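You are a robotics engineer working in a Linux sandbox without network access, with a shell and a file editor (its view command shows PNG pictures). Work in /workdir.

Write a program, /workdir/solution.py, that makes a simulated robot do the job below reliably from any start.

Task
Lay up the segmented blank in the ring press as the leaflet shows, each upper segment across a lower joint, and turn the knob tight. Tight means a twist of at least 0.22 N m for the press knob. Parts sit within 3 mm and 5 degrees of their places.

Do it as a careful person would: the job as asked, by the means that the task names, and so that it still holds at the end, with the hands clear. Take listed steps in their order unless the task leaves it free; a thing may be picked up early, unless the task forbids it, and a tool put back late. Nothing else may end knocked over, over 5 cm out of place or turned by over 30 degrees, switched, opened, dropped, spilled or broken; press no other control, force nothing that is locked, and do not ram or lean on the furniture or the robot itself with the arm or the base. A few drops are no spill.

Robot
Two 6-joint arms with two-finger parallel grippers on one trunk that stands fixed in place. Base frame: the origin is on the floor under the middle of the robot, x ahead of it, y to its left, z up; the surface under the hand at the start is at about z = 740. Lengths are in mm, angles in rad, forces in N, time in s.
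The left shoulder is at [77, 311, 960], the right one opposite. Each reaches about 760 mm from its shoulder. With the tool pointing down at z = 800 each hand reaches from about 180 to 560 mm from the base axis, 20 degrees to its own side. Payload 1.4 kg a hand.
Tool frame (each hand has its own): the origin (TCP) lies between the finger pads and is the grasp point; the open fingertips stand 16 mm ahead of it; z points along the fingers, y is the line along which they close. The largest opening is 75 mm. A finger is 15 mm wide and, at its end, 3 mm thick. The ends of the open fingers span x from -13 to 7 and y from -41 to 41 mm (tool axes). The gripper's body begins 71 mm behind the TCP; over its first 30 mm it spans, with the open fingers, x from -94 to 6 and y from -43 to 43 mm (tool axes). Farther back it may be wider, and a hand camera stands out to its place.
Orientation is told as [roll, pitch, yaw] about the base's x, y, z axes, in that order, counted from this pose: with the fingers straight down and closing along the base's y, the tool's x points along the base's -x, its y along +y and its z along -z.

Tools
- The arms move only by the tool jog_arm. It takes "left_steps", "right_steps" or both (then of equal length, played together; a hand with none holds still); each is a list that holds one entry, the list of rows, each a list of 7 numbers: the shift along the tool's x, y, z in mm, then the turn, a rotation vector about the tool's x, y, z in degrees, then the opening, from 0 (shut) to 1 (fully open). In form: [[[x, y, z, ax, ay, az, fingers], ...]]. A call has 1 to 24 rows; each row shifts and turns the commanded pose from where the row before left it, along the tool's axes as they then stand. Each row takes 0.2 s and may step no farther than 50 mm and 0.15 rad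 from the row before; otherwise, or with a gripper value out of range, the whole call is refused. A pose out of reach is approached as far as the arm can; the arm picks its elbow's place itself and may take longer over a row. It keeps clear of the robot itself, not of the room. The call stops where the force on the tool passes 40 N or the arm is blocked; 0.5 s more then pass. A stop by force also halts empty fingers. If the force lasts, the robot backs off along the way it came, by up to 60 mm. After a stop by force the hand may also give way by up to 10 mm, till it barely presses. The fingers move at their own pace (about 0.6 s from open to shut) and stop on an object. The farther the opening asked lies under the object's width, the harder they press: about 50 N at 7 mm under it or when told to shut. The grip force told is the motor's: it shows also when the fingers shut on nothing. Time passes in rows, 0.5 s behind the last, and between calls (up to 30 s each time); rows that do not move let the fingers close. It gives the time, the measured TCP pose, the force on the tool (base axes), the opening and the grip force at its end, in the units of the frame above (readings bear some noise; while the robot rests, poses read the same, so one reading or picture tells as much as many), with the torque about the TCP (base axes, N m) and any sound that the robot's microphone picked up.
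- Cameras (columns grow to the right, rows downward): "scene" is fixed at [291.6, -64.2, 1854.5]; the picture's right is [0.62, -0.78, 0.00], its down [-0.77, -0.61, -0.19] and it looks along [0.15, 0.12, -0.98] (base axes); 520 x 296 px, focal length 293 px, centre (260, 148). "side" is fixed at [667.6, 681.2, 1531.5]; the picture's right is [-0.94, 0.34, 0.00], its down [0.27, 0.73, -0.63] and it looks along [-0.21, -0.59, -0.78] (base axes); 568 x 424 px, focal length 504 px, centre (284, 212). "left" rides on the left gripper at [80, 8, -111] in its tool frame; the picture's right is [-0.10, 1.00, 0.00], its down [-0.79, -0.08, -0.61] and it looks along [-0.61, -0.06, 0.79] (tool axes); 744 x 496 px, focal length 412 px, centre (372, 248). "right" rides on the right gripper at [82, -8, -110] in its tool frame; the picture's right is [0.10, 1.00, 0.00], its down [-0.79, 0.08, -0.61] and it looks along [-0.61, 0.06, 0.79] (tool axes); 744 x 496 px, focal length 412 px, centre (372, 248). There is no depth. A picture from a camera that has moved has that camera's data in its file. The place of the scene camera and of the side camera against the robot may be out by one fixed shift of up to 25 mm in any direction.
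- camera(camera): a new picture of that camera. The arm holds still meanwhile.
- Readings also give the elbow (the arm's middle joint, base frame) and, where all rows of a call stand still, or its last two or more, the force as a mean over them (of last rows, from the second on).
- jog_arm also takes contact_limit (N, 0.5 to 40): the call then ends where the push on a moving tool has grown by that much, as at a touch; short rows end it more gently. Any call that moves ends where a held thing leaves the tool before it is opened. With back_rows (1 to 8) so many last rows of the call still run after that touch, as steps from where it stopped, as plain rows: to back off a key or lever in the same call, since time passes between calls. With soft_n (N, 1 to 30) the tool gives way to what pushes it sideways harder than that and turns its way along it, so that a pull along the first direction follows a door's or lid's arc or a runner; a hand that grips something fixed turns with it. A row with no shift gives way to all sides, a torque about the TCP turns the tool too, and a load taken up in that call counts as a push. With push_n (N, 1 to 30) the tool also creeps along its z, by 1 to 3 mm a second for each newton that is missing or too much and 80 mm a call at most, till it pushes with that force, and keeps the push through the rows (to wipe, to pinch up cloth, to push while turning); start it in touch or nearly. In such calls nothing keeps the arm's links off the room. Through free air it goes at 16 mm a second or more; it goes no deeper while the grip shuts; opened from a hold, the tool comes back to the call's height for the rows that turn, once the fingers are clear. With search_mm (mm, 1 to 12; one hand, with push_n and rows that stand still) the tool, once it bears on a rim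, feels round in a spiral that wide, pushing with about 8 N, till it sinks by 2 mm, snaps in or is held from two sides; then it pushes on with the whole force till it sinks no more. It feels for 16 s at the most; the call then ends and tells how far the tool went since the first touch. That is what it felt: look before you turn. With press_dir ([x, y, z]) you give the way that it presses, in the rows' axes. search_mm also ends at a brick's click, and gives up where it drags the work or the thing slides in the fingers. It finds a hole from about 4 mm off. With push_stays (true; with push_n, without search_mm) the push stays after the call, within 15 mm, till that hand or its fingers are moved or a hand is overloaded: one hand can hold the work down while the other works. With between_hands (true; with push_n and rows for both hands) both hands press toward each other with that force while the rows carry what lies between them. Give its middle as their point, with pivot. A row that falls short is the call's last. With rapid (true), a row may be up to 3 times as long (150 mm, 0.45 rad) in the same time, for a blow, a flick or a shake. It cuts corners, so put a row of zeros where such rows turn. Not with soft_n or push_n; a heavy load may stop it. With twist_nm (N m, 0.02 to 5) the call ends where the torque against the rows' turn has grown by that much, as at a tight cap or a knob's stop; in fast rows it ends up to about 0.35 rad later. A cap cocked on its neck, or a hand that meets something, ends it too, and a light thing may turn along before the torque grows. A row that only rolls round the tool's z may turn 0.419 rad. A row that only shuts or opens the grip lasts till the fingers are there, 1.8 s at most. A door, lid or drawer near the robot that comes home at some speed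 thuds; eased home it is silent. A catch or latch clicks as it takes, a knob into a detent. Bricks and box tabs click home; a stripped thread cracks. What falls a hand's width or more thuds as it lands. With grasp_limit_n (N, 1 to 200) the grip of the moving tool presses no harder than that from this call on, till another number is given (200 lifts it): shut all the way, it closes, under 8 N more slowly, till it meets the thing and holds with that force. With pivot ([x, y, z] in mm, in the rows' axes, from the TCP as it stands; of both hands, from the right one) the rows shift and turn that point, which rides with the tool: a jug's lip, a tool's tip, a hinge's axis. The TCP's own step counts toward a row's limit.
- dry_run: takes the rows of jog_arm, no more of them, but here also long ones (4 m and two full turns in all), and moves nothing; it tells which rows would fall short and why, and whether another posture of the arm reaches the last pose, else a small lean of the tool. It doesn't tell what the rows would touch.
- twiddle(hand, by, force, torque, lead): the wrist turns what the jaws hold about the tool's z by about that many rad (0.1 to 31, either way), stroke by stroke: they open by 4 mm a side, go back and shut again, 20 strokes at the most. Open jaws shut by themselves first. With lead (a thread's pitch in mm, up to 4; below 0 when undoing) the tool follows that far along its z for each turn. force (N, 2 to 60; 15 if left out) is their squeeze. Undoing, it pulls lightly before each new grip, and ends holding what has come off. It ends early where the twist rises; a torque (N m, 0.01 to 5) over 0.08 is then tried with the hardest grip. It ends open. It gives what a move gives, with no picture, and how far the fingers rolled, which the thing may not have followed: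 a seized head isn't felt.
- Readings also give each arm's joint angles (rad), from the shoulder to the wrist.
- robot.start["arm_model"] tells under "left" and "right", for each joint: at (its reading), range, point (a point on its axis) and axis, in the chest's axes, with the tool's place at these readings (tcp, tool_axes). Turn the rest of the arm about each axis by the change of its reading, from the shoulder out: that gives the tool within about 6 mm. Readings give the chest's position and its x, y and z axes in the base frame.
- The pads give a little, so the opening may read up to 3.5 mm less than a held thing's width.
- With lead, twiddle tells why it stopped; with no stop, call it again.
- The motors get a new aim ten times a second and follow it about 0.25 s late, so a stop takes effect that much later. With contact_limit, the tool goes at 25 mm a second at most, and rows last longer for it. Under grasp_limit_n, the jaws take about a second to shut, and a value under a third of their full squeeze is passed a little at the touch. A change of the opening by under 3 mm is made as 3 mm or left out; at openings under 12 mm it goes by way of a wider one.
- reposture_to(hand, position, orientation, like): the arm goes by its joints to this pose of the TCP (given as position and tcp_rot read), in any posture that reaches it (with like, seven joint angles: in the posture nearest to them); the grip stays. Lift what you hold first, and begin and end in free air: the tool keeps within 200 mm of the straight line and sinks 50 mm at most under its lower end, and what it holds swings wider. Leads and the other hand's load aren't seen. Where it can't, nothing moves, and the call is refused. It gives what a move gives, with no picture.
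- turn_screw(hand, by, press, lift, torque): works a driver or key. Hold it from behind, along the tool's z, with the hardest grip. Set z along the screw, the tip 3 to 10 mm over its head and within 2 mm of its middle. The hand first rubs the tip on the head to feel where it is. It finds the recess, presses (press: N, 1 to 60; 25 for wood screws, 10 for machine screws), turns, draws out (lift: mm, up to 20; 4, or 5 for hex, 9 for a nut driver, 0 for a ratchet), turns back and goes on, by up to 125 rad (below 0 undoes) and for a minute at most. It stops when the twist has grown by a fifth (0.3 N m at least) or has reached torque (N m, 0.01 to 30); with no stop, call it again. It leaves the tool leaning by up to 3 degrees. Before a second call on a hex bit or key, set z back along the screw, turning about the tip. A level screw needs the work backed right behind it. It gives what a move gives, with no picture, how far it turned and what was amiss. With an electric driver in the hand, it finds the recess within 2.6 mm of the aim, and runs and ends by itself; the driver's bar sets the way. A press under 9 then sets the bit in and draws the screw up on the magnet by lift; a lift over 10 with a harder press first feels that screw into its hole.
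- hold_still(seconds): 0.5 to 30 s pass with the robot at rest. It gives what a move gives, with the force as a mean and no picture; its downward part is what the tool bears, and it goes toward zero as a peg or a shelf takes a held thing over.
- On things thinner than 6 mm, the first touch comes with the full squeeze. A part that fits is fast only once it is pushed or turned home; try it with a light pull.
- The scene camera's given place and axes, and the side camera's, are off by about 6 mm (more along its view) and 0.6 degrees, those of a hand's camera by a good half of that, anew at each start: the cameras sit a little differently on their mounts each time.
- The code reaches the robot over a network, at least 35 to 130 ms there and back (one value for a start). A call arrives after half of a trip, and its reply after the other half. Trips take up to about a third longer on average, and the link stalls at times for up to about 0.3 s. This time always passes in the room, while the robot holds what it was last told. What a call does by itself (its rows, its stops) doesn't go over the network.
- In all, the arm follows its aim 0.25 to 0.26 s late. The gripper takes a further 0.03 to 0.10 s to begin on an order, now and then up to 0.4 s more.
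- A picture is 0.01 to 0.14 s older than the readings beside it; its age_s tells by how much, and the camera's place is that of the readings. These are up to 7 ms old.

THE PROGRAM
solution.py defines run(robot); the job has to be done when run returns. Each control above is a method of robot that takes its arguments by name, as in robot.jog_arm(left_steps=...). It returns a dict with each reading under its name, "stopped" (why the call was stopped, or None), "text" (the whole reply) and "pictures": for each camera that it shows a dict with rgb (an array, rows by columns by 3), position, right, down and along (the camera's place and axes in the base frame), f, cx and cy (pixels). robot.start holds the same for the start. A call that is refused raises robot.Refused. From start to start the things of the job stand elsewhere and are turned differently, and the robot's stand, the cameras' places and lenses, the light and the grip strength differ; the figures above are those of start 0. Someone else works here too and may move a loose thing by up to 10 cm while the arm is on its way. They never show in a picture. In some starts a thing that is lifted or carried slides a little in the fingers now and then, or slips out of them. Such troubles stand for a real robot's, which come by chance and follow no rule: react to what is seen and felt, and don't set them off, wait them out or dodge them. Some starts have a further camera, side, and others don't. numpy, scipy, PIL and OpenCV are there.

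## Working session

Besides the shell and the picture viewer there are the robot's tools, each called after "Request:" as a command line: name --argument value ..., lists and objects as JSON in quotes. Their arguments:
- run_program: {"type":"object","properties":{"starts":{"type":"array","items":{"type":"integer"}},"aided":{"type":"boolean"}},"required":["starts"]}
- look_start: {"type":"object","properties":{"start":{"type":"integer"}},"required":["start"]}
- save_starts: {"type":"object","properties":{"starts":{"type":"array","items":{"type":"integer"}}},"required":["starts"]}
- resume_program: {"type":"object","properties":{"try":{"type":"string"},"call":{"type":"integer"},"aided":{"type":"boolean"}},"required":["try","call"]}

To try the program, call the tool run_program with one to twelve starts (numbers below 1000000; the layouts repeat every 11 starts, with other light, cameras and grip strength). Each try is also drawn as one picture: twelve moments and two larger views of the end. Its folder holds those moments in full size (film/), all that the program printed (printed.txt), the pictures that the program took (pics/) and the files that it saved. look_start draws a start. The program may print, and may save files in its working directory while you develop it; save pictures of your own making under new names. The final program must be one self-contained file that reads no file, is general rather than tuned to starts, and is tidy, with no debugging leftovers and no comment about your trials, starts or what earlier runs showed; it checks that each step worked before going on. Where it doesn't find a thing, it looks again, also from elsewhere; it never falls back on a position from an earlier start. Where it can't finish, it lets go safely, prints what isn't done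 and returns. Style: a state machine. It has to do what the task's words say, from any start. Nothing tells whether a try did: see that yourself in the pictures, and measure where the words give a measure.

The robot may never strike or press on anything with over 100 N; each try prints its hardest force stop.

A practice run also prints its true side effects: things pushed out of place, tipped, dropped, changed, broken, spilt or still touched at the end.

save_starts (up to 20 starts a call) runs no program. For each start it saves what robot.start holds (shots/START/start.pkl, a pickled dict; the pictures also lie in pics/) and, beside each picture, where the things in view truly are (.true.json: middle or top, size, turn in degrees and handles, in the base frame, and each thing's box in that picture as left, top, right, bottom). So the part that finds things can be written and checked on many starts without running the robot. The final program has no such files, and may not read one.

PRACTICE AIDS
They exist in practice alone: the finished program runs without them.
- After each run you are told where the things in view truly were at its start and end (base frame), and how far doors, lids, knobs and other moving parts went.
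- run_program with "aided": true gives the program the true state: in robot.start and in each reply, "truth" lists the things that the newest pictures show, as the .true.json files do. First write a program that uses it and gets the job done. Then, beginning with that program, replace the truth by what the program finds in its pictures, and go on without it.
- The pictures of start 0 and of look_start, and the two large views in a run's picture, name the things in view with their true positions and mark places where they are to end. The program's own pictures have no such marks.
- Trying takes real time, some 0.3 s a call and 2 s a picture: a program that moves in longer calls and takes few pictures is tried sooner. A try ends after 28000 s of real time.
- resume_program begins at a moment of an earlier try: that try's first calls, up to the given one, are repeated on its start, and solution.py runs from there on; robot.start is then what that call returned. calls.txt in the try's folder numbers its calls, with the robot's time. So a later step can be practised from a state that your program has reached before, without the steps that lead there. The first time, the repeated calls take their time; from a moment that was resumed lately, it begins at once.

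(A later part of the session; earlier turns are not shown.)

```bash
cd /workdir && ls && wc -l src/*.py && cat build.sh
```

```text
build.sh
pics
runs
shots
solution.py
src
src_015
src_016
src_017
start0
tmp
   223 src/arm.py
   244 src/choose.py
    69 src/colour.py
    63 src/devarm.py
    34 src/grasp.py
   235 src/job.py
   159 src/kin.py
   123 src/plan.py
   368 src/scene.py
    96 src/shapes.py
   574 src/skills.py
   291 src/vis.py
  2479 total
#!/bin/sh
cd /workdir; cat src/kin.py src/vis.py src/shapes.py src/arm.py src/colour.py src/grasp.py src/scene.py src/plan.py src/choose.py src/skills.py src/job.py "$@" > solution.py
```

```bash
cd /workdir && cat src/kin.py src/vis.py
```

```text
import itertools
import math

import cv2
import numpy as np
from scipy.optimize import least_squares, linear_sum_assignment
from scipy.spatial import ConvexHull
from scipy.spatial.transform import Rotation

DEG = math.pi / 180
UP = np.array([0.0, 0.0, 1.0])
WORLD = np.eye(3)
TOOL_DOWN = np.diag([-1.0, 1.0, -1.0])


# --------------------------------------------------------------------------- geometry

def norm(v):
    return np.linalg.norm(v, axis=-1)


def unit(v):
    v = np.asarray(v, float)
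    return v / np.maximum(norm(v), 1e-12)[..., None]


def wrap(a, period=2 * math.pi):
    return (a + period / 2) % period - period / 2


def rot(v):
    return Rotation.from_rotvec(v).as_matrix()


def rotvec(R):
    return Rotation.from_matrix(R).as_rotvec()


def about(axis, angle):
    """Rotations about the x (0), y (1) or z (2) axis."""
    i, j = (axis + 1) % 3, (axis + 2) % 3
    R = np.zeros(np.shape(angle) + (3, 3))
    R[..., axis, axis] = 1.0
    R[..., i, i] = R[..., j, j] = np.cos(angle)
    R[..., j, i] = np.sin(angle)
    R[..., i, j] = -R[..., j, i]
    return R


def pose(R=WORLD, p=(0, 0, 0)):
    T = np.zeros(np.broadcast_shapes(np.shape(R)[:-2], np.shape(p)[:-1]) + (4, 4))
    T[..., :3, :3], T[..., :3, 3], T[..., 3, 3] = R, p, 1.0
    return T


def shift(p):
    return pose(WORLD, p)


def lifted(T, height):
    return shift(height * UP) @ T


def inv(T):
    Rt = np.swapaxes(T[..., :3, :3], -1, -2)
    return pose(Rt, -(Rt @ T[..., :3, 3:])[..., 0])


def rigid(T):
    """The pose freed of rounding errors."""
    return pose(rot(rotvec(T[:3, :3])), T[:3, 3])


def apply(T, pts):
    """Points under one pose, or under each pose of a stack."""
    pts = np.asarray(pts, float)
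    if T.ndim == 2:
        return pts @ T[:3, :3].T + T[:3, 3]
    return pts @ np.swapaxes(T[..., :3, :3], -1, -2) + T[..., None, :3, 3]


def nudged(T, step):
    return T @ pose(rot(step[3:]), step[:3])


def turned(T, degrees):
    """The pose, or one pose for each angle, turned about its own z."""
    return T @ pose(about(2, np.asarray(degrees) * DEG))


def difference(T, goal):
    """The step, in the axes of T, that leads to goal."""
    D = inv(T) @ goal
    return np.r_[D[:3, 3], rotvec(D[:3, :3])]


def yaw_of(T):
    return math.atan2(T[1, 0], T[0, 0])


def tilt_of(T):
    return math.acos(min(1.0, abs(T[2, 2])))


def tool_pose(p, yaw=0.0, tilt=0.0, spin=0.0):
    """Fingers down, tipped forward by tilt towards the heading yaw and spun about their own axis (degrees)."""
    return pose(about(2, yaw * DEG) @ about(1, -tilt * DEG) @ TOOL_DOWN @ about(2, spin * DEG), p)


class Kinematics:
    """One arm; its joints are azimuth, shoulder, elbow, wrist pitch, wrist lean and roll."""
    SHOULDER, UPPER, FORE, WRIST, STRAIGHT = 20.0, 264.0, 252.2, 74.0, 0.240
    TCP = np.array([44.0, 0.0, 166.3])
    LOW = np.array([-2.5, -1.535, 0.24, -1.535, -1.535, -2.059])
    HIGH = np.array([2.5, 2.059, 3.054, 1.535, 1.535, 2.059])

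    def __init__(self, side):
        self.side = side
        self.base = np.array([60.0, 300.0 * side, 960.0])

    def from_reading(self, q):
        s = self.side
        return np.array([-s * q[0], q[1], q[3], q[4], s * (q[5] - math.pi / 2), -s * q[6]])

    def forward(self, q):
        az, shoulder, elbow, wrist, lean, roll = np.moveaxis(q, -1, 0)
        links = ((self.UPPER, shoulder), (self.FORE, shoulder + elbow - self.STRAIGHT),
                 (self.WRIST, shoulder + elbow + wrist))
        r = self.SHOULDER + sum(length * np.sin(a) for length, a in links)
        z = sum(length * np.cos(a) for length, a in links)
        R = about(2, az) @ about(1, links[2][1]) @ about(0, -lean) @ about(2, roll)
        return pose(R, self.base + np.stack([r * np.cos(az), r * np.sin(az), z], -1) + R @ self.TCP)

    def inverse(self, T):
        """Elbow-up joints for the poses; NaN where they lie out of reach."""
        R = T[..., :3, :3]
        w = T[..., :3, 3] - R @ self.TCP - self.base
        az = np.arctan2(w[..., 1], w[..., 0])
        L = about(2, -az) @ R
        lean = np.arcsin(np.clip(L[..., 1, 2], -1, 1))
        pitch = (np.arctan2(L[..., 0, 2], L[..., 2, 2]) + 1.0) % (2 * math.pi) - 1.0
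        roll = np.arctan2(L[..., 1, 0], L[..., 1, 1])
        r = np.hypot(w[..., 0], w[..., 1]) - self.SHOULDER - self.WRIST * np.sin(pitch)
        z = w[..., 2] - self.WRIST * np.cos(pitch)
        c = (r * r + z * z - self.UPPER ** 2 - self.FORE ** 2) / (2 * self.UPPER * self.FORE)
        bend = np.where(np.abs(c) <= 1, np.arccos(np.clip(c, -1, 1)), np.nan)
        shoulder = np.arctan2(r, z) - np.arctan2(self.FORE * np.sin(bend), self.UPPER + self.FORE * c)
        elbow = bend + self.STRAIGHT
        return np.stack([az, shoulder, elbow, pitch - shoulder - elbow, lean, roll], -1)

    def jacobian(self, q):
        """Shift of the TCP and turn of the tool, in base axes, for a small step of each joint."""
        T, moved = self.forward(q), self.forward(q + 1e-5 * np.eye(6))
        return np.c_[moved[:, :3, 3] - T[:3, 3], rotvec(moved[:, :3, :3] @ T[:3, :3].T)].T / 1e-5

    def ease(self, q):
        """How far (degrees) the joints are from their limits; the bend of the elbow counts half."""
        low = (q - self.LOW) * [1, 1, 0.5, 1, 1, 1]
        return np.nan_to_num(np.minimum(low, self.HIGH - q).min(-1) / DEG, nan=-90.0)


# --------------------------------------------------------------------------- bodies

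class Solid:
    """A convex body: the points p with normals @ p <= limits."""

    def __init__(self, corners):
        self.corners = np.asarray(corners, float)
        planes = np.unique(np.round(ConvexHull(self.corners).equations, 5), axis=0)
        self.normals, self.limits = planes[:, :3], -planes[:, 3]

    def hides(self, eye, pts, grow):
        room = self.limits + grow - self.normals @ eye
        rate = (pts - eye) @ self.normals.T
        t = room / np.where(np.abs(rate) < 1e-9, 1e-9, rate)
        enter = np.where(rate < 0, t, 0.0).max(1)
        leave = np.where(rate < 0, 1.0, t).min(1)
        return enter < np.minimum(leave, 1.0)

    def distance(self, pts):
        """At most the true distance; below zero inside."""
        return (pts @ self.normals.T - self.limits).max(-1)

    def surface(self, spacing):
        """The corners and points all over the faces."""
        pts = [self.corners]
        for a, b, c in self.corners[ConvexHull(self.corners).simplices]:
            n = int(2 * norm(np.array([b - a, c - b, a - c])).max() / spacing) + 1
            i, j = np.triu_indices(n + 1)
            pts.append(a + (np.outer(i, b - c) + np.outer(j, c - a)) / n)
        pts = np.concatenate(pts)
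        return pts[np.unique(np.round(pts / spacing), axis=0, return_index=True)[1]]


def circle(radius, n, z, turn=0.0):
    a = turn + 2 * math.pi * np.arange(n) / n
    return np.c_[radius * np.cos(a), radius * np.sin(a), np.full(n, float(z))]


def at_height(pts, z):
    return np.c_[pts[:, :2], np.full(len(pts), float(z))]


def loop(pts):
    return np.stack([pts, np.roll(pts, -1, 0)], 1)


def prism(outline, z0, z1):
    return Solid(np.r_[at_height(outline, z0), at_height(outline, z1)])


def box(x, y, z):
    return Solid(list(itertools.product(x, y, z)))


class Shape:
    """Solids, sharp edges, and upright cylinders (x, y, radius, z0, z1) whose outline depends on the view."""

    def __init__(self, solids, edges, cylinders=()):
        self.solids, self.edges, self.cylinders = solids, np.concatenate(edges), cylinders
        rims = [circle(r, 8, z) + [x, y, 0] for x, y, r, z0, z1 in cylinders for z in np.arange(z1, z0, -6.0)]
        lines = [np.linspace(a, b, int(norm(b - a) / 7) + 2) for a, b in self.edges]
        dots = np.concatenate([s.corners for s in solids] + rims + lines)
        self.dots = dots[np.unique(np.round(dots / 4.0), axis=0, return_index=True)[1]]
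        self.corners = np.concatenate([s.corners for s in solids]) if solids else self.dots
        self.middle = (self.corners.min(0) + self.corners.max(0)) / 2
        self.radius = norm(self.corners - self.middle).max()

    def outline(self, eye):
        edges = [self.edges]
        for x, y, radius, z0, z1 in self.cylinders:
            spread = math.acos(min(1.0, radius / max(math.hypot(eye[0] - x, eye[1] - y), 1e-6)))
            for a in math.atan2(eye[1] - y, eye[0] - x) + np.array([-spread, spread]):
                edges.append([[(x + radius * math.cos(a), y + radius * math.sin(a), z) for z in (z0, z1)]])
        return np.concatenate(edges)


def hidden(eye, pts, bodies):
    """Which points lie behind any of the bodies, given as (solids, pose, growth)."""
    out = np.zeros(len(pts), bool)
    for solids, T, grow in bodies:
        Ti = inv(T)
        e, p = apply(Ti, eye), apply(Ti, pts)
        for s in solids:
            out |= s.hides(e, p, grow)
    return out


# --------------------------------------------------------------------------- poses from picture edges

class View:
    """A picture with its camera's pose T (x right, y down, z along)."""
    BINS = 8

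    def __init__(self, picture, T, blockers=()):
        self.T, self.blockers = T, list(blockers)
        self.f = picture["f"]
        self.centre = np.array([picture["cx"], picture["cy"]]) - 0.5
        self.smooth = cv2.GaussianBlur(np.asarray(picture["rgb"], np.float32), (0, 0), 0.7)
        self.size = np.array(self.smooth.shape[1::-1])
        self.maps = None

    @property
    def eye(self):
        return self.T[:3, 3]

    def pixels(self, cam_pts):
        return cam_pts[..., :2] / np.maximum(cam_pts[..., 2:], 1e-3) * self.f + self.centre

    def project(self, pts):
        return self.pixels(apply(inv(self.T), pts))

    def rays(self, uv):
        d = (np.asarray(uv, float) - self.centre) / self.f
        return np.concatenate([d, np.ones(d.shape[:-1] + (1,))], -1) @ self.T[:3, :3].T

    def on_plane(self, uv, z):
        d = self.rays(uv)
        return self.eye + d * ((z - self.eye[2]) / np.minimum(d[..., 2:], -1e-3))

    def sees(self, pts, others=()):
        uv = self.project(pts)
        seen = ((uv > 3) & (uv < self.size - 4)).all(-1)
        seen[seen] = ~hidden(self.eye, pts[seen], list(others) + self.blockers)
        return seen

    def silhouette(self, solids, T, size, origin=0.0, scale=1.0):
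        """The pixels that the solids cover, in a window of the picture."""
        out = np.zeros(size[::-1], np.uint8)
        for s in solids:
            p = apply(inv(self.T) @ T, s.corners)
            if p[:, 2].min() > 10:
                uv = (self.pixels(p) - origin) * scale
                cv2.fillConvexPoly(out, cv2.convexHull(np.round(uv).astype(np.int32)), 1)
        return out

    def mask(self, bodies, grow=0):
        """The pixels that the bodies cover, and those within grow of them."""
        out = np.zeros(self.size[::-1], np.uint8)
        for solids, T, _ in bodies:
            out |= self.silhouette(solids, T, self.size)
        return cv2.dilate(out, np.ones((2 * grow + 1,) * 2, np.uint8)) > 0

    def slid(self, shape, T, offset):
        """The pose moved across the picture by an offset in pixels."""
        middle = apply(T, shape.middle)
        ray = unit(self.rays(self.project(middle) + offset))
        return shift(self.eye + ray * norm(middle - self.eye) - middle) @ T

    def scale_at(self, spot):
        """Pixels to the millimetre."""
        return self.f / max((spot - self.eye) @ self.T[:3, 2], 20.0)

    @staticmethod
    def sample(image, uv):
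        flat = np.asarray(uv, np.float32).reshape(len(uv), -1, 2)
        got = cv2.remap(image, flat[..., 0], flat[..., 1], cv2.INTER_LINEAR, borderMode=cv2.BORDER_REPLICATE)
        return got.reshape(np.shape(uv)[:-1] + image.shape[2:])

    def edge_maps(self):
        """For each direction, how much of an edge there is across it near each pixel (0 to 1)."""
        if self.maps is None:
            shades = np.sqrt(self.smooth + 8.0) * 22.0
            gx = cv2.Sobel(shades, cv2.CV_32F, 1, 0, scale=0.125)
            gy = cv2.Sobel(shades, cv2.CV_32F, 0, 1, scale=0.125)
            mean = np.full((1, 3), 1 / 3, np.float32)
            xx, xy, yy = (cv2.transform(m, mean) for m in (gx * gx, gx * gy, gy * gy))
            self.maps = []
            for k in range(self.BINS):
                c, s = math.cos(k * math.pi / self.BINS), math.sin(k * math.pi / self.BINS)
                across = c * c * xx + 2 * c * s * xy + s * s * yy
                g = np.sqrt(np.maximum(across - 3.0 * (xx + yy - across), 0))
                self.maps.append(cv2.dilate(g / (g + 4.0), np.ones((3, 3), np.uint8)))
        return self.maps


class Outline:
    """Points along those edges of a shape that a view can see."""

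    def __init__(self, view, shape, T, others=(), step=4.0):
        C = inv(view.T) @ T
        eye = inv(C)[:3, 3]
        edges = shape.outline(eye)
        ends = apply(C, edges)
        uv = view.pixels(ends)
        length = np.where(ends[:, :, 2].min(1) > 15, np.minimum(norm(uv[:, 1] - uv[:, 0]) / step, 150), 0)
        marks = np.r_[0, np.cumsum(length)]
        at = np.arange(0.5, marks[-1])
        line = np.searchsorted(marks, at) - 1
        along = edges[line, 1] - edges[line, 0]
        pts = edges[line, 0] + along * ((at - marks[line]) / length[line])[:, None]
        keep = ~hidden(eye, pts, [(shape.solids, np.eye(4), -0.12)])
        self.possible = max(int(keep.sum()), 1)
        keep[keep] = view.sees(apply(T, pts[keep]), others)
        self.view, self.pts, self.line, self.along = view, pts[keep], line[keep], unit(along[keep])

    def __len__(self):
        return len(self.pts)

    def seen_at(self, T):
        """Pixels, edge normals in the picture, and camera-frame points."""
        C = inv(self.view.T) @ T
        p = apply(C, self.pts)
        uv = self.view.pixels(p)
        d = unit(self.view.pixels(p + 0.1 * self.along @ C[:3, :3].T) - uv)
        return uv, np.c_[-d[:, 1], d[:, 0]], p

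    def match(self, T, reach):
        """For each point the offset (px) of the likeliest picture edge within reach, and its strength (0 to 1)."""
        uv, normal, _ = self.seen_at(T)
        steps = np.arange(-math.ceil(reach) - 1.0, math.ceil(reach) + 1.25, 0.5)
        side = np.c_[normal[:, 1], -normal[:, 0]]
        spots = uv[:, None, None] + normal[:, None, None] * steps[None, :, None, None]
        spots = spots + side[:, None, None] * np.array([-1.5, 0.0, 1.5])[None, None, :, None]
        profile = self.view.sample(self.view.smooth, spots).mean(2) + 8.0
        level = profile.mean(1, keepdims=True)
        profile = 5.2 * np.sqrt(level) * (profile / level) ** 2.1  # The lens blurs light, not its code values.
        g = np.sqrt(((profile[:, 2:] - profile[:, :-2]) ** 2).mean(2))
        a, b, c = g[:, :-2], g[:, 1:-1], g[:, 2:]
        offset = steps[2:-2] + 0.25 * np.clip((a - c) / np.minimum(a - 2 * b + c, -1e-6), -1, 1)
        strength = np.where((b >= a) & (b > c), b * b / (b * b + 10.0), 0.0)
        best = (strength * np.sqrt(b) * np.exp(-1.5 * (offset / reach) ** 2)).argmax(1)
        rows = np.arange(len(uv))
        return offset[rows, best], strength[rows, best]

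    def slopes(self, T):
        """How the points move along their normals with a shift and a turn of the shape (its own axes)."""
        uv, normal, p = self.seen_at(T)
        v = self.view
        g = np.c_[normal * v.f, -((uv - v.centre) * normal).sum(1)] / p[:, 2:]
        g = g @ (v.T[:3, :3].T @ T[:3, :3])
        return np.c_[g, np.cross(self.pts, g)]

    def best_shift(self, T, reach):
        """The shift of the outline by up to reach pixels that meets the most edges, and their mean strength."""
        uv, normal, _ = self.seen_at(T)
        maps, (w, h) = self.view.edge_maps(), self.view.size
        bins = np.round(np.arctan2(normal[:, 1], normal[:, 0]) / math.pi * View.BINS).astype(int) % View.BINS
        total = np.zeros((2 * reach + 1, 2 * reach + 1), np.float32)
        for (u, v), k in zip(np.round(uv).astype(int).tolist(), bins.tolist()):
            u0, u1, v0, v1 = max(u - reach, 0), min(u + reach + 1, w), max(v - reach, 0), min(v + reach + 1, h)
            total[v0 - v + reach:v1 - v + reach, u0 - u + reach:u1 - u + reach] += maps[k][v0:v1, u0:u1]
        v, u = np.unravel_index(total.argmax(), total.shape)
        return np.array([u - reach, v - reach]), total[v, u] / (len(uv) + 4)


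class Fit:
    """A pose found from edges: quality is the share of the seen outline that lies on picture edges."""

    def __init__(self, T, quality=0.0, seen=0.0):
        self.T, self.quality, self.seen = T, quality, seen


def belief(T, spread, axes):
    """Information matrix, in the axes of T, of six standard deviations (mm, degrees) in the given axes."""
    A = np.kron(np.eye(2), axes.T @ T[:3, :3]) / (np.array(spread) * np.repeat([1.0, DEG], 3))[:, None]
    return A.T @ A


def refine(view, shape, T, spread, others=(), axes=WORLD, expected=None, reaches=(6, 4.5, 3, 2.2, 1.6, 1.6)):
    """Fits the pose T of a shape to the picture; spread tells how far from the expected pose it may lie."""
    expected = T if expected is None else expected
    prior = belief(expected, spread, axes)
    for i, reach in enumerate(reaches):
        if i % 2 == 0:
            outline = Outline(view, shape, T, others)
        if len(outline) < 10:
            return Fit(expected)
        offset, strength = outline.match(T, reach)
        J = outline.slopes(T)
        pull, move = difference(T, expected), np.zeros(6)
        for scale in (0.8 * reach, 0.5 * reach, 0.35 * reach):
            w = strength / (1 + ((offset - J @ move) / scale) ** 2) ** 2
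            move = np.linalg.solve(J.T @ (J * w[:, None]) + prior, J.T @ (w * offset) + prior @ pull)
        T = nudged(T, move)
    quality = (strength * np.exp(-0.5 * ((offset - J @ move) / 0.7) ** 2)).sum() / (len(outline) + 3)
    return Fit(rigid(T), float(quality), len(outline) / outline.possible)


def search(view, shape, guesses, reach, spread, others=(), axes=WORLD, keep=3):
    """The best fit, starting from each guess shifted across the picture by up to reach pixels."""
    ranked = []
    for guess in guesses:
        outline = Outline(view, shape, guess, others, 7.0)
        if len(outline) >= 6:
            offset, score = outline.best_shift(guess, reach)
            ranked.append((score, view.slid(shape, guess, offset), guess))
    ranked.sort(key=lambda entry: -entry[0])
    fits = [refine(view, shape, T, spread, others, axes, guess) for _, T, guess in ranked[:keep]]
    return max(fits, key=lambda fit: fit.quality, default=Fit(guesses[0]))
```

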